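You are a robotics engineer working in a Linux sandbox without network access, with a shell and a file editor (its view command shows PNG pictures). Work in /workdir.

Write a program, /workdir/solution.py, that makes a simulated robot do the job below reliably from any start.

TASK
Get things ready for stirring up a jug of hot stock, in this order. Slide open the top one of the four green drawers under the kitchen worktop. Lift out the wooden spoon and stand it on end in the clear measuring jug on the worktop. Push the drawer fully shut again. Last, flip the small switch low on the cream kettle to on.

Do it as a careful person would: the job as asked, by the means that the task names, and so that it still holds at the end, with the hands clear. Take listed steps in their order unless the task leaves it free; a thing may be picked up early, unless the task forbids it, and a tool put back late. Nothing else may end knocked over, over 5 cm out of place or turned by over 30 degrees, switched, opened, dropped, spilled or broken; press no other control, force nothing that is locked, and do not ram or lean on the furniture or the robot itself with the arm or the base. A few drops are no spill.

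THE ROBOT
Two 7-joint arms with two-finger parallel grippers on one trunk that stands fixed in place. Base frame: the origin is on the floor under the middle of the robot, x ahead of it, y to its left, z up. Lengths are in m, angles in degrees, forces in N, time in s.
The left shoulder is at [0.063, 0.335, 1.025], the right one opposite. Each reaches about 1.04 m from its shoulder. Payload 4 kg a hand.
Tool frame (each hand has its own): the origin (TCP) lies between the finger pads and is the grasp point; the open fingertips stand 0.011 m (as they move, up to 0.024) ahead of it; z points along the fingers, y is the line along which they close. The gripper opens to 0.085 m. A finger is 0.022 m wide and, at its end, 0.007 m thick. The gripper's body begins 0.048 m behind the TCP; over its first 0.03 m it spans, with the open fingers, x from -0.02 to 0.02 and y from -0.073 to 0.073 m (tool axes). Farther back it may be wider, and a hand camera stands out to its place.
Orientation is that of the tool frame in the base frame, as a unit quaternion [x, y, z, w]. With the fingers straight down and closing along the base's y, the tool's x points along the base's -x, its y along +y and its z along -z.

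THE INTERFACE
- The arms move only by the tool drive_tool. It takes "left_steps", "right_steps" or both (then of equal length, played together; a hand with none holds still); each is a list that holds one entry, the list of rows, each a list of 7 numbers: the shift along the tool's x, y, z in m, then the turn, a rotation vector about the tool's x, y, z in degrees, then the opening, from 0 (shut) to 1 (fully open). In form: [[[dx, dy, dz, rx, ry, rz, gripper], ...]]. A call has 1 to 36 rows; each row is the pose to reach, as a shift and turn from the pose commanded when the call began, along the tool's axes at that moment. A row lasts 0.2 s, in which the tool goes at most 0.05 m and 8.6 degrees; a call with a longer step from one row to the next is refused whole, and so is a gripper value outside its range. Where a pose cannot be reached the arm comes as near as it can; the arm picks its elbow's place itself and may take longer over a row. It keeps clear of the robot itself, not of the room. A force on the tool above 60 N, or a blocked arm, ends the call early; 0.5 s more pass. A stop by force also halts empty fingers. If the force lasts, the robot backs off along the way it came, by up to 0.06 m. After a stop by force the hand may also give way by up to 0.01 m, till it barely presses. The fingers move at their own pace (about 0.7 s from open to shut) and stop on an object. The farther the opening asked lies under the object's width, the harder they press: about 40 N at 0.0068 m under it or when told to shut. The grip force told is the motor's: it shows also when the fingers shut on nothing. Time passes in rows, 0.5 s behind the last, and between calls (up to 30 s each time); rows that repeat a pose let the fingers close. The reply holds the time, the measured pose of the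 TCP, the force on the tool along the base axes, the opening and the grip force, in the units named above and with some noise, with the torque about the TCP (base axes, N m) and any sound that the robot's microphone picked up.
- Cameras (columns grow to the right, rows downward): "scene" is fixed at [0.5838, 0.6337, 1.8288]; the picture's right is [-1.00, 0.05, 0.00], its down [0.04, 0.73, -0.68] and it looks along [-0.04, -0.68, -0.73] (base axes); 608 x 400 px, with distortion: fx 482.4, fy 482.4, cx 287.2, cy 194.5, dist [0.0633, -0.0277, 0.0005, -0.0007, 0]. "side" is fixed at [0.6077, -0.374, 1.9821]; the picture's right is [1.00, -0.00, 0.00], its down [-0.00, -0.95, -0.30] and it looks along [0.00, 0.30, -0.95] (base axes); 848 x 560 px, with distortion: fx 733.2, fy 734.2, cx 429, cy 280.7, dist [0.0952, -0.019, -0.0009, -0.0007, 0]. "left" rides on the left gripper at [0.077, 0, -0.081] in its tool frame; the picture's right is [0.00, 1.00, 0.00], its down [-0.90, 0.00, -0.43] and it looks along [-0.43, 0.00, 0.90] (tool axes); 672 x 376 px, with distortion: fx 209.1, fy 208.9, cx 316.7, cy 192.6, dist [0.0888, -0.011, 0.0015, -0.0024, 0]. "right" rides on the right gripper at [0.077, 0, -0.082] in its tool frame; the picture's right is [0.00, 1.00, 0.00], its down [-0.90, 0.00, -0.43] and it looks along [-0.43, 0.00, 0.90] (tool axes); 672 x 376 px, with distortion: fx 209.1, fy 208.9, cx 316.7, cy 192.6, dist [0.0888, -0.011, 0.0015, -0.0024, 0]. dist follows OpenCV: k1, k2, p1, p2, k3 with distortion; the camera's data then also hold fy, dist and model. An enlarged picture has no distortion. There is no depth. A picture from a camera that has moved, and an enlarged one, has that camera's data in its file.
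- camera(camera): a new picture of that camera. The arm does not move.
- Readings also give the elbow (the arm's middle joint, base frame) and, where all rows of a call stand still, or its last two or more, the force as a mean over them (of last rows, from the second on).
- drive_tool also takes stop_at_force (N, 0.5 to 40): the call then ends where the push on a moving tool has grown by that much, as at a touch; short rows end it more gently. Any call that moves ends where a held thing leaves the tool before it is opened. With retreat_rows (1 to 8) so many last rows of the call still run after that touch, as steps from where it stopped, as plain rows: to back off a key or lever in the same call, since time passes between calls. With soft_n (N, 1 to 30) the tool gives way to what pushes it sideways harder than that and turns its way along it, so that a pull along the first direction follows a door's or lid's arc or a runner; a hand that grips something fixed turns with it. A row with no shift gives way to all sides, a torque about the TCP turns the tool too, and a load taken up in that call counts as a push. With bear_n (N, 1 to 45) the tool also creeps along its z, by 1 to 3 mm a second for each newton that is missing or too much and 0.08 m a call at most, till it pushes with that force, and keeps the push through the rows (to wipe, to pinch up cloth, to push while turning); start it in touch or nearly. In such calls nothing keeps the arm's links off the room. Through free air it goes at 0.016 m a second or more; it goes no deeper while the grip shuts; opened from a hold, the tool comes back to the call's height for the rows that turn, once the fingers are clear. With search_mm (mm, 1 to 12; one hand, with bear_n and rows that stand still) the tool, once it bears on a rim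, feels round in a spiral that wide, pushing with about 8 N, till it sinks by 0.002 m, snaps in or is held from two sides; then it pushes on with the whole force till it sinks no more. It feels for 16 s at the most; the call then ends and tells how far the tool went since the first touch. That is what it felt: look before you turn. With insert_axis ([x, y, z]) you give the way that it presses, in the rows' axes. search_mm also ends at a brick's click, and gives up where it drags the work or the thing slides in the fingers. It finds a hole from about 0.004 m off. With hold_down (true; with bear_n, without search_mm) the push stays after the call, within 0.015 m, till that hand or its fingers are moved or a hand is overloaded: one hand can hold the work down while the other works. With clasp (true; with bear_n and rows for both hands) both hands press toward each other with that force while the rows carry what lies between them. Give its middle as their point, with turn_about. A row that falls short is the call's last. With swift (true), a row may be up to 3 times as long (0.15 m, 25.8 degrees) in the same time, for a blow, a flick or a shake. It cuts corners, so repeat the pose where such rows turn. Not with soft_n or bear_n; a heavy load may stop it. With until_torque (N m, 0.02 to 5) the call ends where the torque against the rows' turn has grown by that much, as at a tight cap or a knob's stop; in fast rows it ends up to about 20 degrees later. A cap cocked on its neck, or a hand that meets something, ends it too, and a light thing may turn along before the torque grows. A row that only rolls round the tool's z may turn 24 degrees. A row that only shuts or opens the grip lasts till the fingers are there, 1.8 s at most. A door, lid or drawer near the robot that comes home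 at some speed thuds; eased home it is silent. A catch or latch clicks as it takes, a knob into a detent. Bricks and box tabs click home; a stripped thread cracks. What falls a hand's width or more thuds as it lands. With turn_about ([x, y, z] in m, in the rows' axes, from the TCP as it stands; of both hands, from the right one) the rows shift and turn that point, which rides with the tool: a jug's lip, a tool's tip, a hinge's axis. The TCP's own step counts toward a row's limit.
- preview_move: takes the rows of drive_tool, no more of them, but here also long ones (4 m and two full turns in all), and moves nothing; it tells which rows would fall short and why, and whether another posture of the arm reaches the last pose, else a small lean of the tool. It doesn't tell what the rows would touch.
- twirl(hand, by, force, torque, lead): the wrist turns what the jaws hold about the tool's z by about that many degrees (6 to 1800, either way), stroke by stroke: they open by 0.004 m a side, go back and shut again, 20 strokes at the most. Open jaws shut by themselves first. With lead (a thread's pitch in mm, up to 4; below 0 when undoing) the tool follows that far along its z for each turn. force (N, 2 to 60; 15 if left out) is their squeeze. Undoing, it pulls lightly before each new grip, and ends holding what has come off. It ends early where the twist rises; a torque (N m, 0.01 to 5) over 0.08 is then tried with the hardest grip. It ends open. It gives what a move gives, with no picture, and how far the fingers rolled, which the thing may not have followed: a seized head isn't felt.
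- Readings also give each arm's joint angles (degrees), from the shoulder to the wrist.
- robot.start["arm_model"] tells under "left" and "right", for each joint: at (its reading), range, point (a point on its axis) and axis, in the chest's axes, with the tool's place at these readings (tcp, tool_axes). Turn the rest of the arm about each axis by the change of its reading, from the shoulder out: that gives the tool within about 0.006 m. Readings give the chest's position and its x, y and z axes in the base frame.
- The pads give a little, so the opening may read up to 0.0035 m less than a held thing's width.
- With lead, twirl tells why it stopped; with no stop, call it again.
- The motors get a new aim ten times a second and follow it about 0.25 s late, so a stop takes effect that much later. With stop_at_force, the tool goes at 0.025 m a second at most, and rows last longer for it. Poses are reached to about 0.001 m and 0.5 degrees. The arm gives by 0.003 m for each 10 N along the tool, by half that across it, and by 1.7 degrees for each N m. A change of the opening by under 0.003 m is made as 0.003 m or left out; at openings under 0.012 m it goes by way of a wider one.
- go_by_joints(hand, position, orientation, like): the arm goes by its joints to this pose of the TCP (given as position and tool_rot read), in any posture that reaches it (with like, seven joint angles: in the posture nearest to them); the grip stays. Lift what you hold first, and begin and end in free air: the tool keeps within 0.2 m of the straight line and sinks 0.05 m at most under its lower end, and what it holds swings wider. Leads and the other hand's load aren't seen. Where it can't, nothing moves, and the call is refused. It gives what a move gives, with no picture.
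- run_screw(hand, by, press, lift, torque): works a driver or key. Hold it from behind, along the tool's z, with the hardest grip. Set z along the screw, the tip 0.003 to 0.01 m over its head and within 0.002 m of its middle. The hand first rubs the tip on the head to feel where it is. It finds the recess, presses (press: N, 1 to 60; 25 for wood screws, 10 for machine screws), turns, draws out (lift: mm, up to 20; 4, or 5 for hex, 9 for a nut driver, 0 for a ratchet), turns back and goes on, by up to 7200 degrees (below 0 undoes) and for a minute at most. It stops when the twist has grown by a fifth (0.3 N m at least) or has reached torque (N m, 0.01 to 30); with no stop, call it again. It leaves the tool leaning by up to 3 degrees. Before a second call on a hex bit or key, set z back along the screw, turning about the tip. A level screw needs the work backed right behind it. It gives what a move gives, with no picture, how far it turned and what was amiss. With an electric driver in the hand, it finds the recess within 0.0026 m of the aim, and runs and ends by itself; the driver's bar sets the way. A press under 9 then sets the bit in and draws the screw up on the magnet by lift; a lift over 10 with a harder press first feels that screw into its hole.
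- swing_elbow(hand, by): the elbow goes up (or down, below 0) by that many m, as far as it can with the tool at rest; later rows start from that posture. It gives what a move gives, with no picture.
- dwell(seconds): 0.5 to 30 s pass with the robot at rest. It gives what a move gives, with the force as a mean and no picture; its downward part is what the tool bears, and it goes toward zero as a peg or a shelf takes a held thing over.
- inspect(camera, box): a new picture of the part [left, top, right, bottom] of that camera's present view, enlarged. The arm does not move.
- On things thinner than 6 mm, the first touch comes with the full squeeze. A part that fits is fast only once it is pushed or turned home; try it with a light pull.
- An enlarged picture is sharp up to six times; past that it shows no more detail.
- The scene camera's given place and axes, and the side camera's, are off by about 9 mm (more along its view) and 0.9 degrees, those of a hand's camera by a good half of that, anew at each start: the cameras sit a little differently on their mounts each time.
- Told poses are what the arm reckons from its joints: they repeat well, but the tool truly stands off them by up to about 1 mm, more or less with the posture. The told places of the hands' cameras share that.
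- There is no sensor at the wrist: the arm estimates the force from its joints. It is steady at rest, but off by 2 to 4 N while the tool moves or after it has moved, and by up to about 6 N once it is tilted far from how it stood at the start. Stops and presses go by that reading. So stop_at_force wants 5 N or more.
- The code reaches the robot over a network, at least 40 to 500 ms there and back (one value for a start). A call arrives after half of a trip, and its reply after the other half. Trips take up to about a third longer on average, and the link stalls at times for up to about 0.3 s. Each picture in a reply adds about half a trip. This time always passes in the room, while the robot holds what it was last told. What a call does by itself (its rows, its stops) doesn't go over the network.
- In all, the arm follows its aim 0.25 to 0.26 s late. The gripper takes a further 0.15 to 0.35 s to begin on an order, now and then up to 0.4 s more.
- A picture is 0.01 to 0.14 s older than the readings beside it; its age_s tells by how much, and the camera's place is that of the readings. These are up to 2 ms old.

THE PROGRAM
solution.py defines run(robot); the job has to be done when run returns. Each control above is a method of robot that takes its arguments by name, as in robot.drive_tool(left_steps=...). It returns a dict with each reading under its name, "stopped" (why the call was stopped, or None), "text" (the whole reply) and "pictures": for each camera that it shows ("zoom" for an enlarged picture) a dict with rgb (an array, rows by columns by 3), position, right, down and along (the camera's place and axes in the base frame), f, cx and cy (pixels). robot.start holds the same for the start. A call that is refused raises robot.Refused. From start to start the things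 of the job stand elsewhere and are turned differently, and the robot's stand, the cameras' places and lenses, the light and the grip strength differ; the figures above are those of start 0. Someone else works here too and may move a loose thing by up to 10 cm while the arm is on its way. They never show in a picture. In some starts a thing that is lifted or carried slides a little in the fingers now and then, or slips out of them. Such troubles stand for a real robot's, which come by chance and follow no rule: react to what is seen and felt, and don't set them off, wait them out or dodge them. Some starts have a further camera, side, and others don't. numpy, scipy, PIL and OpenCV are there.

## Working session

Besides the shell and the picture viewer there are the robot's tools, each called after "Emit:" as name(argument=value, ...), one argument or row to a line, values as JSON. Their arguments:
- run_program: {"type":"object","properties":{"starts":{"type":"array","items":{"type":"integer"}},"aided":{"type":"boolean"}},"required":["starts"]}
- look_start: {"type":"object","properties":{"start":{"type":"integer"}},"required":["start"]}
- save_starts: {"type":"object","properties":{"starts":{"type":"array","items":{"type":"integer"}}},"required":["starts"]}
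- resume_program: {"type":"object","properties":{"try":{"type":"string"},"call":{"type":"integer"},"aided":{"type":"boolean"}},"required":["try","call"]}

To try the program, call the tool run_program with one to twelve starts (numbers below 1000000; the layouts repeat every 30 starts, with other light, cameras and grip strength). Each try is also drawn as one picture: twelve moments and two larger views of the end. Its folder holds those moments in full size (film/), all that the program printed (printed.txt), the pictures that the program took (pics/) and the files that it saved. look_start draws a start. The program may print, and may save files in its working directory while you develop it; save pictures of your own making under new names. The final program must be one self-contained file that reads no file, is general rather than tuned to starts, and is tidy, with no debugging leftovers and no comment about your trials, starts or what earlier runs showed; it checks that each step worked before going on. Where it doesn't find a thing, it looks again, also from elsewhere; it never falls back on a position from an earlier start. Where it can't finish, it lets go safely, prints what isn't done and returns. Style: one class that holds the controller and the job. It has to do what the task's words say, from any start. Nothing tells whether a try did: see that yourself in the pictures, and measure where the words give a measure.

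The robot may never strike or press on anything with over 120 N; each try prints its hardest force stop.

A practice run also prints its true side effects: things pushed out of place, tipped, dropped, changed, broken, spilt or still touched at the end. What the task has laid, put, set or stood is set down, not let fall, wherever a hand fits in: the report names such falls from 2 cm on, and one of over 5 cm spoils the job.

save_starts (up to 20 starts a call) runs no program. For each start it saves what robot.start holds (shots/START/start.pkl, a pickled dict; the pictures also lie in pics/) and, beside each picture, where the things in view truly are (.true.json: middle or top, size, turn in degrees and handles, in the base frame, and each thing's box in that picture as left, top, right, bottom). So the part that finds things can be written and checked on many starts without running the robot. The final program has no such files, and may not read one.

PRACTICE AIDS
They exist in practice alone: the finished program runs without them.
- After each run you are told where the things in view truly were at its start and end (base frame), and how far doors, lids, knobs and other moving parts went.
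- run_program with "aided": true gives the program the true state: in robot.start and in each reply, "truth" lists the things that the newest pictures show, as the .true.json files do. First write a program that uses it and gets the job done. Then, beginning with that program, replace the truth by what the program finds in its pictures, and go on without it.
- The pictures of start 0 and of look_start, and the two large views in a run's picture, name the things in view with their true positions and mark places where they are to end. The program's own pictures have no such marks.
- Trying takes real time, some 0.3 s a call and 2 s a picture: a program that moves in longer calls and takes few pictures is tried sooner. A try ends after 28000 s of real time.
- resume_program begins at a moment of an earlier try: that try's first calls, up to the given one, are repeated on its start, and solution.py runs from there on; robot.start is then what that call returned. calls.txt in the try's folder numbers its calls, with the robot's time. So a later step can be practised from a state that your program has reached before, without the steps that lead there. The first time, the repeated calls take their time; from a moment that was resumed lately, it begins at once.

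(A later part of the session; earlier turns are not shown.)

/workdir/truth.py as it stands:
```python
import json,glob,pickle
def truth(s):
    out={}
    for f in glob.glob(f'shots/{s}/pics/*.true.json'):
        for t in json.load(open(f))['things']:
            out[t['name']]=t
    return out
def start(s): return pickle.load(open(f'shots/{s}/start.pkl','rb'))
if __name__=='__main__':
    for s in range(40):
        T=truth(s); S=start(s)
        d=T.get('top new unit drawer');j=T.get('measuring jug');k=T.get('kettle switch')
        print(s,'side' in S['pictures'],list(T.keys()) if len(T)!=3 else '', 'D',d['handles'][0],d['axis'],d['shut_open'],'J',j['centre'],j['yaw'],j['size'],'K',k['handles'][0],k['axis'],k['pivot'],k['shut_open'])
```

```bash
cd /workdir && ls runs | tail -30 && md5sum solution.py
```

```text
022_start64
022_start67
022_start68
022_start70
022_start83
022_start91
022_start92
022_start93
022_start95
022_start96
022_start99
023_start0
024_start0
024_start3
025_start25
025_start26
025_start9
026_start227
027_start215
027_start221
027_start222
027_start223
027_start224
027_start225
027_start226
027_start229
027_start230
027_start231
027_start232
027_start237
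e899670e3bc2f0ea228d613b16d8d59c  solution.py
```

```bash
cd /workdir && ls runs/027_start215 && cat runs/027_start215/printed.txt && cut -c1-200 runs/027_start215/calls.txt | tail -70; ls src; cat mk.sh; cat dev.py
```

```text
calls.txt
film
film.png
pics
printed.txt
solution.py
Stopped, as the spoon is out of reach. Not done: stand the spoon in the jug, shut the drawer, switch the kettle on, fold the arms away.
53 124.7 s drive_tool
54 127.8 s go_by_joints
55 130.1 s go_by_joints
56 131.9 s go_by_joints
57 133.6 s go_by_joints
58 137.1 s drive_tool
59 138.6 s drive_tool
60 139.6 s drive_tool
61 141.1 s drive_tool
62 142.7 s drive_tool
63 143.7 s drive_tool
64 146.3 s drive_tool
65 147.8 s go_by_joints
66 150.1 s go_by_joints
67 153.2 s go_by_joints
68 156.2 s go_by_joints
69 156.3 s inspect
70 160.3 s go_by_joints
71 162.6 s go_by_joints
72 162.7 s inspect
73 169.4 s drive_tool
74 172.1 s go_by_joints
75 174.5 s go_by_joints
76 175.8 s go_by_joints
77 175.8 s inspect
78 177.7 s drive_tool
79 181.5 s drive_tool
80 183.7 s drive_tool
81 185.7 s drive_tool
82 186.9 s drive_tool
83 189.2 s drive_tool
84 192.4 s go_by_joints
85 194.9 s go_by_joints
86 195.0 s inspect
87 199.9 s go_by_joints
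88 203.3 s go_by_joints
89 203.4 s inspect
90 209.7 s drive_tool
91 214.7 s go_by_joints
92 214.8 s inspect
93 216.4 s drive_tool
94 220.2 s drive_tool
95 222.2 s drive_tool
96 224.2 s drive_tool
97 225.4 s drive_tool
98 227.5 s drive_tool
99 230.5 s go_by_joints
100 233.2 s go_by_joints
101 234.8 s go_by_joints
102 234.8 s inspect
103 240.7 s go_by_joints
104 240.8 s inspect
105 249.0 s drive_tool
106 251.5 s go_by_joints
107 253.5 s go_by_joints
108 254.7 s go_by_joints
109 254.8 s inspect
110 256.4 s drive_tool
111 260.2 s drive_tool
112 261.8 s drive_tool
113 264.3 s drive_tool
114 265.5 s drive_tool
115 267.8 s drive_tool
116 270.6 s go_by_joints
117 273.2 s go_by_joints
118 275.5 s go_by_joints
119 275.6 s inspect
120 279.9 s go_by_joints
121 282.5 s go_by_joints
122 282.6 s inspect
0head.py
1plan.py
2see.py
2see_b.py
2see_c.py
2see_d.py
3job.py
#!/bin/bash
cd /workdir; if [ "$1" = final ]; then cat src/[0-9]*.py tail.py > solution.py; else cat src/[0-9]*.py dbg.py e7.py > solution.py; fi; python -m py_compile solution.py
"""offline helpers: build class from src, fake robot"""
import glob,numpy as np,types,time
from scipy.spatial.transform import Rotation
from truth import truth,start
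from geo import kframe
def source(): return ''.join(open(f).read() for f in sorted(glob.glob('src/[0-9]*.py')))
def load():
    m=types.ModuleType('sol'); open('/tmp/sol_src.py','w').write(source()); exec(compile(source(),'/tmp/sol_src.py','exec'),m.__dict__); return m
class Fake:
    class Refused(Exception): pass
    def __init__(s,n): s.start=start(n)
def job(n,m=None,true=True):
    m=m or load(); j=m.StockJob(Fake(n))
    if true: j.origin,j.heading=kframe(n)
    return j
def setq(j,h,q):
    tcp,ax,_,_=j.chain(h,np.array(q)[None]); j.readings[h+'_joint angles']=list(q); j.readings[h+'_position']=j.to_base(tcp[0]); j.readings[h+'_tool_rot']=Rotation.from_matrix(j.heading@ax[0]).as_quat()
def stands():
    seen={}
    for s in range(30): seen.setdefault(tuple(truth(s)['top new unit drawer']['handles'][0]),s)
    return list(seen.values())
import pickle,cv2
def shot(f):
    d=pickle.load(open(f,'rb')); d['pic']['rgb']=cv2.imdecode(d['png'],1); return d
def shots(pat,stage=None):
    for f in sorted(glob.glob(f'runs/{pat}/p[0-9]*.pkl')):
        d=shot(f); d['file']=f
        if stage is None or d['stage'] in stage: yield d
def runjob(run,m=None):
    """job object in the true frame and the run's pictures by stage"""
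    n=int(run.split('start')[1]); j=job(n%30,m); P=[]
    for d in shots(run):
        j.readings.update(d['read']); p=d['pic']; p.update(camera=d['camera'],drawer=d['drawer'],robot=j.whole_robot(),stage=d['stage'],truth={t['name']:t for t in d['truth'] or []},file=d['file'],read=d['read']); P.append(p)
    sv=[p for p in P if p['stage']=='survey']; n=len(j.robot.start['pictures']); n=next((k for k,p in enumerate(sv) if k>1 and p['camera'] in('left','right') and any(q['camera']==p['camera'] for q in sv[:k])),0)
    for k,p in enumerate(sv): p['stage']='start' if k<n else 'cal' if j.viewpoint(p)[0][2]>1.12 else 'front'
    return j,P
def runs(pat): return [f[5:] for f in sorted(glob.glob('runs/'+pat))]
def startpics(j):
    out=[]
    for name,p in j.robot.start['pictures'].items():
        K=np.array([[p['f'],0,p['cx']],[0,p.get('fy',p['f']),p['cy']],[0,0,1]]);K2=K.copy();K2[1,1]=K[0,0]
        q={k:v for k,v in p.items() if k not in('dist','fy')}; q['rgb']=cv2.undistort(p['rgb'],K,p.get('dist',np.zeros(5)),None,K2)
        q.update(camera=name,robot=j.whole_robot(),drawer=0.0); out.append(q)
    return out
import os
def cal(j,P,r):
    f=f'runs/{r}/mounts.pkl'
    if not os.path.exists(f): j.calibrate([p for p in P if p['stage'][:3] in('cal','sur')]); pickle.dump(j.mounts,open(f,'wb'))
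    j.mounts=pickle.load(open(f,'rb'))
```

View /workdir/runs/027_start215/film.png

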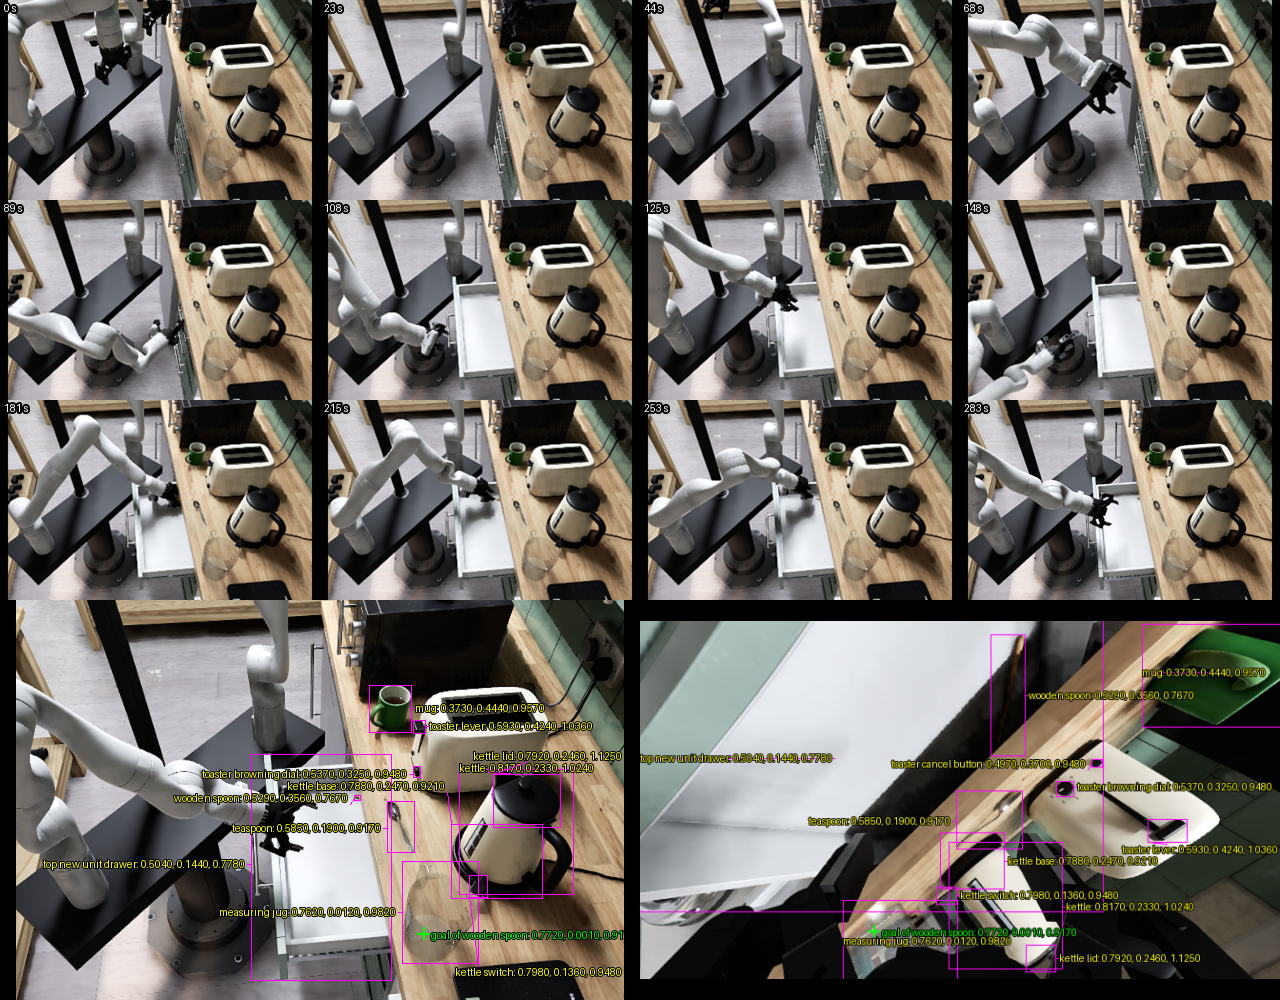

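```bash
cd /workdir && cat src/3job.py
```

```text
    # -------------------------------------------------------------- survey

    def find_kitchen(self):
        """Lay the kitchen frame roughly, turning the wrists for more views if need be."""
        pictures = [self.photograph(camera) for camera in self.robot.start["pictures"]]
        for turn, votes in ((55, 60), (55, 50), (0, 25)):
            if self.rough_kitchen(pictures) > votes:
                return
            for hand in HANDS if turn else ():
                posture = self.joints(hand)
                posture[6] -= turn * np.sign(posture[6])
                self.hop(hand, posture)
                pictures.append(self.photograph(hand))
        raise RuntimeError("the green drawers are not in sight")

    def scan_worktop(self, hand, target):
        """Views of the worktop from several sides, with the camera rolled differently in each."""
        ahead = np.degrees(np.arctan2(*(target - self.from_base(self.arms[hand].points[1]))[1::-1]))
        self.park(self.other(hand))
        pictures = [self.look(target, 0.26, distance * np.array([1, 1.2, 1.45]), ahead + aside * np.array([1, 0.5, 0]),
                              elevation - np.array([0, 10, 20]), [hand], ["unknown"], roll + np.array([0, -30, 30]))
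                    for distance, aside, elevation, roll in
                    ((0.5, 0, 45, 0), (0.6, -18, 38, 90), (0.45, 0, 58, 180), (0.55, 18, 42, 270))]
        return [picture for picture in pictures if picture]

    def survey(self):
        """Find the drawers, the jug and the kettle, and true up the hands' cameras."""
        self.find_kitchen()
        self.doubt = 0.025
        self.things["unknown"] = [[0.2, along, 0.2, 0.2, 0.23] for along in np.arange(-0.6, 0.21, 0.1)]
        target = np.array([0.13, -0.22, self.WORKTOP + 0.06])
        pictures = [picture for hand in HANDS for picture in self.scan_worktop(hand, target)]
        if len(pictures) < 3:
            raise RuntimeError("the hands' cameras can't be brought over the worktop")
        self.calibrate(pictures)
        self.fit_edge(pictures)
        for azimuth in (0, -30, 30):
            front = self.look(0.72 * Z, 0.3, (0.45, 0.38), azimuth + np.array([0, -20, 20, -40, 40]), (25, 35, 15))
            if front and self.fit_bars(front) > 0.3:
                break
        else:
            raise RuntimeError("the four handles don't show")
        self.doubt = 0.0
        self.find_jug_and_kettle(pictures, [(0.26, -0.25)] * 2, (0.22, 0.5))
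        del self.things["unknown"]

    def find_jug_and_kettle(self, pictures, places, span):
        """Find both within span of their places; look from other sides where one doesn't show."""
        for aside in (0, 1, -1, 2, -2):
            if aside or not pictures:
                target = np.r_[np.mean(places, 0)[:2] + np.sign(aside) * np.array([0, span[1] / 2]), 0.99]
                views = [self.look(target, 0.22, (0.45, 0.55, 0.7), azimuth + np.array([0, -15, 15, -30, 30]),
                                   (50, 40, 60, 30), ignore=list(self.things))
                         for azimuth in 20 * aside + np.array([-20, 30])]
                pictures = [picture for picture in views if picture]
            if pictures:
                jug = self.locate(pictures, self.jug_body, self.jug_handle, places[0], span)
                kettle = self.locate(pictures, self.kettle_body, self.kettle_fittings, places[1], span)
                if jug is not None and kettle is not None:
                    self.place_jug(jug)
                    self.place_kettle(kettle)
                    return
        raise RuntimeError("the jug or the kettle doesn't show")

    def look_at_worktop_again(self):
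        places = [(*self.jug[:2], self.handle_azimuth), (*self.kettle[:2], self.switch_azimuth)]
        self.find_jug_and_kettle([], places, (0.13, 0.13))

    # -------------------------------------------------------------- drawer

    def bar_pose(self, opened, pitch, yaw, flip):
        """The tool's pose on the drawer's handle."""
        closing = self.direction(0, 90 - pitch)
        fingers = self.turn(closing, yaw) @ self.direction(0, -pitch)
        return np.array([-opened, 0, self.BAR_HEIGHT]), self.tool_frame(fingers, flip * closing)

    @staticmethod
    def backed(pose, distance):
        return pose[0] - distance * pose[1][:, 2], pose[1]

    def drawer_room(self):
        """How far the drawer can come out before it nears the robot's shelf."""
        travels = np.arange(0, self.DRAWER_TRAVEL, 0.0005)
        outline = np.linspace([0.048, -0.272, 0.72], [0.048, 0.272, 0.72], 110)
        gaps = self.box_distance(self.to_base(outline - travels[:, None, None] * X), self.TRUNK).min(1)
        return travels[np.minimum.accumulate(gaps) > 0.002][-1]

    def see_drawer(self, span):
        """Look at the top handle, within span of where it is believed to be, and note its place."""
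        for azimuth in (0, 40, -40):
            picture = self.look(np.array([-self.drawer, 0, self.BAR_HEIGHT]), 0.16 + span / 2, (0.36, 0.45, 0.55),
                                azimuth + np.array([0, -20, 20, -45, 45, -70, 70]), (48, 58, 38))
            if picture:
                light = self.layers(picture, 0.8)[0]
                place, shown = self.maximise(
                    lambda places: self.bar_shown(picture, light, places, self.BAR_HEIGHT),
                    (np.arange(-self.drawer - span, min(span - self.drawer, 0.008), 0.002),
                     np.arange(-0.012, 0.013, 0.004), [0]), 2)
                if shown > 0.3:
                    self.drawer = max(0.0, -place[0])
                    return
        raise RuntimeError("the top drawer's handle doesn't show")

    def sliding_options(self, goal):
        """Ways to take the handle, slide it to goal and let go, and the drawer's places on them."""
        inner, outer = sorted((goal, self.drawer))
        middle = min(max(0.07, inner), outer)
        order = 1 if goal > self.drawer else -1
        options = []
        for hand, pitch, steeper, yaw, swing, flip in product(
                HANDS, (15, 30), (0, 25), range(-40, 41, 20), (0, -20, 20), (1, -1)):
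            if abs(yaw + swing) <= 50:
                near = self.bar_pose(inner, pitch, yaw, flip)
                far = self.bar_pose(outer, pitch + steeper, yaw + swing, flip)
                poses = [self.backed(near, 0.07), near, self.bar_pose(middle, pitch, yaw, flip),
                         far, self.backed(far, 0.045)]
                options.append(self.option(hand, poses[::order], abs(yaw) / 40 + steeper / 25 + abs(swing) / 20))
        return options, [inner, inner, middle, outer, outer][::order]

    def holds(self, hand, width=0.012):
        return abs(self.width(hand) - width) < 0.006

    def slide_drawer(self, goal):
        """Take the handle and slide it toward goal, as far as an arm can; tell whether that worked."""
        for share in (1, 0.95, 0.88, 0.8, 0.5):
            options, travels = self.sliding_options(goal + (1 - share) * (self.drawer - goal))
            choice = self.take_up(options, 0.04, opened=travels, touching=1)
            if choice:
                break
        else:
            raise RuntimeError("no arm can slide the drawer")
        home = travels[-1] == 0
        hand, (_, grip, middle, end, _) = choice.hand, choice.poses
        self.drive(hand, [grip], stop_at_force=10)
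        self.set_grip(hand, 0)
        if self.holds(hand):
            rest = 0.02 / max(0.02, np.linalg.norm(end[0] - middle[0]))
            self.drive(hand, [middle, self.between(end, middle, rest)], step=0.02)
        for force in (20, 30, 40) if home else (10, 20, 30, 40):
            if self.holds(hand):
                self.drive(hand, [(end[0] + 0.02 * home * X, end[1])], step=0.004, stop_at_force=force)
                if (end[0] - self.pose(hand)[0])[0] * np.sign(end[0] - grip[0])[0] < (0.002 if home else 0.012):
                    break
        held = self.holds(hand)
        self.drawer = max(0.0, -self.pose(hand)[0][0])
        self.set_grip(hand, 0.04)
        self.drive(hand, [self.backed(self.pose(hand), 0.045)])
        return held and abs(self.drawer - goal) < (0.1 if goal else 0.012)

    def open_drawer(self):
        for _ in range(4):
            if self.slide_drawer(self.drawer_room()):
                return
            self.see_drawer(0.1)
        raise RuntimeError("the drawer won't slide open")

    def shut_drawer(self):
        for attempt in range(4):
            home = self.slide_drawer(0.0)
            self.see_drawer(0.04 if home else 0.1)
            if self.drawer < (0.006 + 0.002 * attempt if home else 0.002):
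                self.drawer = 0.0
                return
        raise RuntimeError("the drawer won't shut")

    # --------------------------------------------------------------- spoon

    def spoon_balls(self, end, along):
        handle = self.rod(end + 0.004 * along, end + 0.23 * along, 0.007)
        return np.vstack([handle, self.rod(end + 0.245 * along, end + 0.278 * along, 0.024)])

    def wall_gap(self, balls):
        """How far balls in the drawer stay inside its front and side walls."""
        gaps = np.minimum(balls[..., 0] - self.DRAWER_INSIDE + self.drawer,
                          self.DRAWER_SIDE - np.abs(balls[..., 1]))
        return np.where(balls[..., 2] < 0.87, gaps - balls[..., 3], 1).min(-1)

    def misses(self, pose):
        """How often the spoon was missed from about this pose."""
        return sum(self.steps_between(pose, missed, 0.015, 8) == 1 for missed in self.missed)

    def pinches(self, spoon, places, tilts, rolls, twists):
        """Ways to pinch the lying spoon for which the hand has room.

        The place counts from the handle's end. The hand tilts toward that end
        and rolls about the spoon; a twisted pinch swings the spoon into line.
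        """
        end, along = spoon
        found = []
        for place, tilt, roll, twist, flip in product(places, tilts, rolls, twists, (1, -1)):
            line = self.turn(Z, twist) @ along
            across, point = np.cross(Z, line), end + place * along
            swing = self.turn(line, roll)
            axes = self.tool_frame(swing @ self.turn(across, -tilt) @ -Z, flip * swing @ across)
            held = 0.048 if place > 0.23 else 0.012
            width = (held + 0.024 + 0.024 * abs(along @ across)) / (along @ line)
            if width > self.FULL_OPENING:
                continue
            rise = 0.011 * abs(axes[2, 0]) + (held / 2 + 0.007) * abs(axes[2, 1])
            tip = point + line * 0.008 * tilt / 45
            tip[2] = end[2] - self.SPOON_RADIUS + rise
            pose = tip - self.FINGERTIP * axes[:, 2], axes
            balls = self.placed(self.hand_balls(width, False), pose[0][None], axes[None])[0]
            gap = (self.room_distance(balls[:, :3], self.drawer) - balls[:, 3]).min()
            tips = np.column_stack([tip + np.outer([-1, 1], across * width / 2), [0.012, 0.012]])
            swung = point - place * line, line
            if min(gap - 0.004, self.wall_gap(tips), self.wall_gap(self.spoon_balls(*swung)) + 0.003) > 0:
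                cost = abs(roll) / 10 + abs(twist) * (20 + abs(tilt)) / 500 + 200 * max(0, 0.015 - gap)
                found.append(SimpleNamespace(pose=pose, width=width, held=held, spoon=swung, place=place, tilt=tilt,
                                             flip=flip, cost=cost + 2 * self.misses(pose)))
        return found

    def standing_options(self, hand, held, slants):
        """Ways to stand the held spoon in the jug and lean it on the rim, off the spout and the kettle.

        It may enter at a slant and come upright on its way down.
        """
        end, along = held
        tip, foot = end + self.SPOON_LENGTH * along, self.jug + self.JUG_FLOOR * Z
        upright = self.tool_frame(-along, Y).T
        options = []
        for azimuth, slant in product(range(0, 360, 10), slants):
            axes = self.turn(Z, azimuth) @ upright
            away = axes[:, 1] @ self.unit(self.jug - self.kettle)
            toward = axes[:, 1] * (1 if away > 0 else -1)
            slanted = self.turn(self.unit(np.cross(axes[:, 2], Z)), slant) @ axes
            above = self.jug + (self.JUG_HEIGHT + 0.04) * Z - slanted @ tip, slanted
            down = foot - axes @ tip, axes
            tipping, pivot = self.turn(np.cross(Z, toward), 15), foot + 0.02 * Z
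            leant = pivot + 0.007 * toward + tipping @ (down[0] - pivot), tipping @ axes
            poses = [above, (down[0] + 0.04 * Z, axes), down, leant, self.backed(leant, 0.07)]
            cost = 3 * (1 - abs(away)) + 3 * (toward @ self.direction(self.handle_azimuth) < -0.8) + abs(slant) / 8
            options.append(self.option(hand, poses, cost, toward=toward))
        return options

    @staticmethod
    def seen_from(pose, spoon):
        return (spoon[0] - pose[0]) @ pose[1], spoon[1] @ pose[1]

    def lifting_options(self, spoon):
        """Grips from which the spoon can be lifted, clear of the worktop's edge, and stood in the jug."""
        options, reachable, fallen = [], {}, spoon[0][2] > self.WORKTOP
        for pinch in self.pinches(spoon, (0.06, 0.08, 0.1, 0.12), (0, 15, 30), (0, 12, -12) if fallen else (0,), (0,)):
            balls = self.spoon_balls(*pinch.spoon)
            slide = (0 if fallen else max(0, (balls[:, 0] + balls[:, 3]).max() - self.WORKTOP_EDGE + 0.02)) * -X
            if self.wall_gap(balls + np.r_[slide, 0]) < 0.005:
                continue
            place, axes = pinch.pose
            poses = [self.backed(pinch.pose, 0.06), pinch.pose, (place + 0.01 * Z, axes),
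                     (place + slide + 0.01 * Z, axes), (place + slide + 0.15 * Z, axes)]
            cost = pinch.cost + abs(pinch.place - 0.08) * 30 + abs(pinch.tilt - 15) / 30
            for hand in HANDS:
                kind = hand, pinch.tilt, pinch.flip
                if kind not in reachable:
                    held = self.seen_from(pinch.pose, pinch.spoon)
                    ways = self.rank(self.standing_options(hand, held, (0,))[::2], 0.012, ignore=HANDS, seeds=8)
                    reachable[kind] = len({id(way.poses) for way in ways})
                if reachable[kind] > 1:
                    options.append(self.option(hand, poses, cost + 2 / reachable[kind], pinch=pinch))
        return options

    def raking_options(self, spoon):
        """Ways to set the fingertips down behind a crosswise spoon and draw it forward."""
        end, along = spoon
        behind = np.cross(Z, along) * (1 if along[1] < 0 else -1)
        room = (end + 0.15 * along)[0] - (self.DRAWER_INSIDE - self.drawer + self.WORKTOP_EDGE) / 2
        options = []
        for place, tilt, flip, pull in product((0.17, 0.14, 0.11), (20, 30, 40, 50), (1, -1),
                                               (0.13, 0.09, 0.06, 0.035)):
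            way = -pull * behind
            if behind[0] < 0.7 or -way[0] > room or self.wall_gap(self.spoon_balls(end + way, along)) < 0.015:
< truncated lines 273-318 >
...nch.cost - 15 * gain, pinch=pinch) for hand in HANDS]
        return options

    def find_spoon(self):
        """Look into the drawer from above, then in under the worktop, and last on top of it."""
        views = [([0.07 - self.drawer / 2, 0, 0.78], 0.27, (0.45, 0.38, 0.52), (0, -40, 40, -80, 80), (62, 72, 52))]
        views += [([0.06, 0, 0.77], 0.22, (0.38, 0.32, 0.45), azimuth + np.array([0, -20, 20]), (35, 42))
                  for azimuth in (0, -35, 35)]
        pictures = []
        for target, *view in views:
            picture = self.look(np.array(target), *view)
            if picture:
                pictures.append(picture)
                spoon, area, fit = self.lying_spoon(pictures)
                if fit > 0.35 and area > (16 if len(pictures) == 1 else 1.5):
                    return spoon
        pictures = []
        for azimuth in (-30, 30, 0):
            picture = self.look(np.array([0.1, -0.05, self.WORKTOP]), 0.33, (0.5, 0.6, 0.7),
                                azimuth + np.array([0, -15, 15]), (62, 52, 42), ignore=list(self.things))
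            pictures += [picture] if picture else []
            if len(pictures) > 1:
                spoon, fit = self.fallen_spoon(pictures)
                if fit > 0.4:
                    return spoon
        raise RuntimeError("the spoon shows neither in the drawer nor on the worktop")

    def spoon_lies(self, choice, spoon):
        """Whether the hand that is about to pinch the spoon still sees it in its place."""
        place, axes = self.pose(choice.hand)
        picture = self.snap(choice.hand, place + 0.08 * axes[:, 2], 0.2)
        finder = self.lying_spoon if spoon[0][2] < self.WORKTOP else self.fallen_spoon
        (end, along), *_, fit = finder([picture], spoon)
        shift = end - spoon[0] + choice.pinch.place * (along - spoon[1])
        return fit > 0.2 and abs(np.cross(along, shift)[2]) < 0.008 and abs(along @ shift) < 0.018

    def close_on_spoon(self, choice):
        """Go down to the floor and, unless it is to rake, pinch; tell whether that worked."""
        hand, pinch = choice.hand, choice.pinch
        self.set_grip(hand, pinch.width)
        self.drive(hand, [self.backed(pinch.pose, 0.015), pinch.pose], step=0.004, stop_at_force=8)
        if self.pose(hand)[0][2] > pinch.pose[0][2] + 0.004:
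            return False
        if pinch.held:
            self.set_grip(hand, 0)
        return self.holds(hand, pinch.held or pinch.width)

    def rise_from_drawer(self, hand):
        """Lift the hand off the drawer's floor, upward or backward as there is room."""
        place, axes = self.pose(hand)
        ends = place + 0.055 * self.unit(Z * np.linspace(1, 0, 5)[:, None]
                                         - axes[:, 2] * np.linspace(0, 1, 5)[:, None])
        shape = self.hand_balls(self.width(hand), False)
        balls = self.placed(shape, ends, np.tile(axes, (5, 1, 1)))
        gaps = (self.room_distance(balls[..., :3], self.drawer) - shape[:, 3]).min(1)
        self.drive(hand, [(ends[gaps.argmax()], axes)], step=0.02)

    def reach_for(self, spoon):
        """Bring a hand over the spoon to lift it or else to drag it; return the way, and which it is."""
        choice = self.take_up(self.lifting_options(spoon), 0.04, touching=1)
        if choice or spoon[0][2] > self.WORKTOP:
            return choice, True
        choice = self.take_up(self.raking_options(spoon), 0.04, touching=1)
        for self.doubt in (0.0, -0.003, -0.006) if self.stretched else (0.0,):
            choice = choice or self.take_up(self.dragging_options(spoon), 0.04, touching=1)
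            if choice:
                break
        return choice, False

    def pick_up_spoon(self):
        """Get the spoon into a hand and clear of the drawer; return that hand."""
        doubts = 0
        for _ in range(14):
            self.doubt = 0.0
            spoon = self.find_spoon()
            choice, lifting = self.reach_for(spoon)
            if not choice and self.stretched:
                raise RuntimeError("the spoon is out of reach")
            if not choice:
                self.slide_drawer(self.drawer + 0.012)
                self.stretched = True
                continue
            hand = choice.hand
            doubts = 0 if self.spoon_lies(choice, spoon) else doubts + 1
            if doubts % 2:
                continue
            if not self.close_on_spoon(choice):
                self.missed.append(choice.pinch.pose)
            elif not lifting:
                self.drive(hand, choice.poses[2:-1], step=0.015)
            else:
                self.held, self.lift = self.seen_from(self.pose(hand), choice.pinch.spoon), choice
                if not self.drive(hand, choice.poses[2:], step=0.015) and self.holds(hand):
                    self.loads[hand] = self.spoon_balls(*self.held)
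                    return hand
            self.set_grip(hand, choice.pinch.width)
            self.rise_from_drawer(hand)
        raise RuntimeError("the spoon won't stay in the fingers")

    def watch_spoon(self, choice):
        """Have the free hand look at the jug and the spoon over it, from the side and clear of the spoon's way."""
        fingers = self.unit(self.pose(choice.hand)[1][:, 2] * [1, 1, 0])
        self.reserved = self.swept_balls(choice.hand, choice.poses)
        for slant, (height, elevations) in product((30, 18), ((0.19, (30, 20, 42)), (0.13, (25, 15, 35, 8)))):
            azimuths = [azimuth for azimuth in sorted(range(-110, 111, 10), key=abs)
                        if abs(self.direction(azimuth) @ fingers) < self.direction(slant)[0]]
            picture = self.look(self.jug + height * Z, 0.24, (0.55, 0.7, 0.85, 1.0, 1.15), azimuths,
                                elevations, ignore=["jug"])
            if picture:
                break
        self.reserved = np.zeros((0, 4))
        return picture

    def jug_stands(self, picture):
        """Whether the picture shows the jug in its place."""
        place = self.locate([picture], self.jug_body, self.jug_handle, self.jug[:2], (0.11, 0.11))
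        return place is not None and np.linalg.norm(place[:2] - self.jug[:2]) < 0.01

    def bring_over_jug(self, hand):
        """Hang the spoon over the middle of the jug; return the way down, if that worked."""
        for attempt in range(5):
            options = self.standing_options(hand, self.held, (0, 15, 30, -15))
            choice = self.travel_to_best(options, 0.012, touching=1)
            if not choice:
                self.park(self.other(hand))
                choice = self.travel_to_best(options, 0.012, touching=1)
            if not choice or not self.holds(hand):
                return None
            picture = self.watch_spoon(choice)
            if not picture:
                return choice
            held, fit = self.held_spoon(hand, picture["camera"])
            slip = held[0] - self.held[0] + self.SPOON_LENGTH * (held[1] - self.held[1])
            if fit > 0.35 and np.linalg.norm(slip - 0.5 * held[1] * (slip @ held[1])) > 0.012 and attempt < 3:
                self.held, self.loads[hand] = held, self.spoon_balls(*held)
            elif self.jug_stands(picture):
                return choice
            else:
                jug = self.jug
                self.look_at_worktop_again()
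                if np.linalg.norm(self.jug - jug) < 0.01:
                    self.park(self.other(hand))
                    return choice
        return None

    def lower_into_jug(self, choice):
        """Feel for the jug's floor, lean the spoon on the rim and let go; or else draw back up."""
        hand, (above, inside, down, leant, _) = choice.hand, choice.poses
        touched = (self.drive(hand, [inside], step=0.005, stop_at_force=5)
                   or self.drive(hand, [(down[0] - 0.03 * Z, down[1])], step=0.004, stop_at_force=5))
        rise = self.pose(hand)[0][2] - down[0][2]
        if not touched or abs(rise) > 0.028 or not self.holds(hand):
            self.drive(hand, [above] if rise > 0.04 else [inside, above], step=0.02)
            return False
        self.shift(hand, 0.002 * Z)
        self.drive(hand, [(leant[0] + (rise + 0.002) * Z, leant[1])], step=0.01)
        self.set_grip(hand, 0.06)
        self.loads[hand] = np.zeros((0, 4))
        self.drive(hand, [self.backed(self.pose(hand), 0.07)], step=0.015)
        self.place_spoon((self.jug + 0.1 * choice.toward + 0.28 * Z, self.unit(-0.1 * choice.toward - 0.28 * Z)), 0.03)
        return True

    def lay_back(self, hand):
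        """Put the held spoon down again where it was lifted."""
        low, high = self.lift.poses[-2:]
        if not self.travel_to_best([self.option(hand, [high, low])], 0.012, touching=1):
            raise RuntimeError("the spoon can't be laid back")
        self.drive(hand, [(low[0] - 0.01 * Z, low[1])], step=0.005, stop_at_force=8)
        self.set_grip(hand, 0.04)
        self.loads[hand] = np.zeros((0, 4))
        self.rise_from_drawer(hand)

    def place_spoon(self, spoon, radius):
        end, along = spoon
        self.things["spoon"] = [[*point[:2], radius, radius, point[2] - self.WORKTOP + radius]
                                for point in np.linspace(end, end + 0.15 * along, 6)]

    def spoon_stands(self):
        """Whether views from two sides show the spoon standing in the jug."""
        pictures = []
        for azimuth in (-30, 35, 0):
            picture = self.look(self.jug + 0.16 * Z, 0.2, (0.5, 0.62, 0.75), azimuth + np.array([0, -15, 15]),
                                (35, 25, 45), ignore=["jug", "spoon"])
            pictures += [picture] if picture else []
            if len(pictures) > 1:
                spoon, fit = self.standing_spoon(pictures)
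                if fit > 0.4:
                    self.place_spoon(spoon, 0.015)
                    return True
        self.things.pop("spoon", None)
        return False

    def move_spoon(self):
        for _ in range(4):
            hand = self.pick_up_spoon()
            for _ in range(3):
                choice = self.holds(hand) and self.bring_over_jug(hand)
                if not choice or self.lower_into_jug(choice):
                    break
            if self.holds(hand):
                self.lay_back(hand)
                continue
            self.loads[hand] = np.zeros((0, 4))
            if self.spoon_stands():
                return
        raise RuntimeError("the spoon won't stand in the jug")

    # -------------------------------------------------------------- kettle

    def pressing_options(self, paddle, outward):
        """Ways to bring the shut fingertips' lowest corner down on the paddle, past the kettle and the jug."""
        rolls = np.array([self.turn(Z, roll) for roll in range(0, 360, 10)])
        options = []
        for azimuth, pitch in product(range(-120, 121, 5), (12, 16, 20, 25, 30, 36, 48, 60, 72, 84)):
            across = self.turn(Z, azimuth) @ np.cross(outward, Z)
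            fingers = self.turn(across, pitch) @ np.cross(across, Z)
            frames = self.tool_frame(fingers, across) @ rolls
            corners = self.FINGERTIP * Z - np.sign(frames[:, 2].round(3)) * [0.011, 0.007, 0]
            touches = paddle - (frames * corners[:, None]).sum(2)
            way = np.vstack([0.015 * Z - np.linspace(0.06, 0, 7)[:, None] * fingers, 0 * Z, -0.012 * Z])
            balls = self.placed(self.hand_balls(0, False), touches, frames)
            gaps = self.room_distance(balls[..., :3] + way[:, None, None], self.drawer) - balls[..., 3]
            for touch, axes, gap in zip(touches, frames, gaps.min((0, 2))):
                if gap > 0.004:
                    poses = [(touch + way[k], axes) for k in (0, 6, 8)]
                    cost = 250 * max(0, 0.022 - gap) + max(0, 30 - pitch) / 30
                    options += [self.option(hand, poses, cost) for hand in HANDS]
        return options

    def press_switch(self, depth, force):
        """Bring the shut fingertips down on the paddle, by that depth or with that force at most."""
        outward = self.direction(self.switch_azimuth)
        for self.doubt in (0.0, -0.003, -0.006):
            choice = self.take_up(self.pressing_options(self.kettle + 0.116 * outward + 0.042 * Z, outward),
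                                  0.0, touching=1)
            if choice:
                break
        else:
            raise RuntimeError("no arm can reach the kettle's switch")
        hand, (away, over, down) = choice.hand, choice.poses
        if not self.drive(hand, [over], step=0.005, stop_at_force=8):
            self.press_to(hand, (over[0] - (0.015 + depth) * Z, down[1]), force, 0.003)
            self.press_to(hand, over, 40, 0.005)
        self.drive(hand, [away], step=0.015)

    def lamp_is_lit(self):
        paddle = self.kettle + 0.108 * self.direction(self.switch_azimuth) + 0.035 * Z
        for azimuths in ((0, -20, 20, 60, 80), (70, 90, 50, -30)):
            picture = self.look(paddle, 0.1, (0.3, 0.38, 0.5), azimuths, (50, 40, 62, 30), ignore=["kettle"])
            if picture and self.lamp_glow(picture) > 25:
                return True
        return False

    def switch_kettle_on(self):
        for depth, force in ((0.012, 20), (0.015, 30), (0.018, 40), (0.018, 40)):
            self.look_at_worktop_again()
            self.press_switch(depth, force)
            lit = self.lamp_is_lit()
            self.doubt = 0.0
            if lit:
                return
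        raise RuntimeError("the kettle's lamp stays dark")

    def stand_clear(self):
        for hand in HANDS:
            self.park(hand)

    # ------------------------------------------------------------- the job

    def let_go(self):
        """Lay a held spoon down, and take the fingers off whatever else they hold."""
        for hand in HANDS:
            if len(self.loads[hand]) and self.holds(hand):
                self.lay_back(hand)
            elif self.grips[hand] == 0 and self.width(hand) > 0.004:
                self.set_grip(hand, min(self.width(hand) + 0.025, self.FULL_OPENING))
                self.drive(hand, [self.backed(self.pose(hand), 0.045)], stop_at_force=10)

    def do_job(self):
        steps = [(self.survey, "find the things"), (self.open_drawer, "open the top drawer"),
                 (self.move_spoon, "stand the spoon in the jug"), (self.shut_drawer, "shut the drawer"),
                 (self.switch_kettle_on, "switch the kettle on"), (self.stand_clear, "fold the arms away")]
        for number, (step, _) in enumerate(steps):
            try:
                step()
            except Exception as trouble:
                print(f"Stopped, as {trouble}. Not done: {', '.join(name for _, name in steps[number:])}.")
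                with suppress(RuntimeError, self.robot.Refused):
                    self.let_go()
                return
        print("The spoon stands in the jug, the drawer is shut and the kettle is on.")
```

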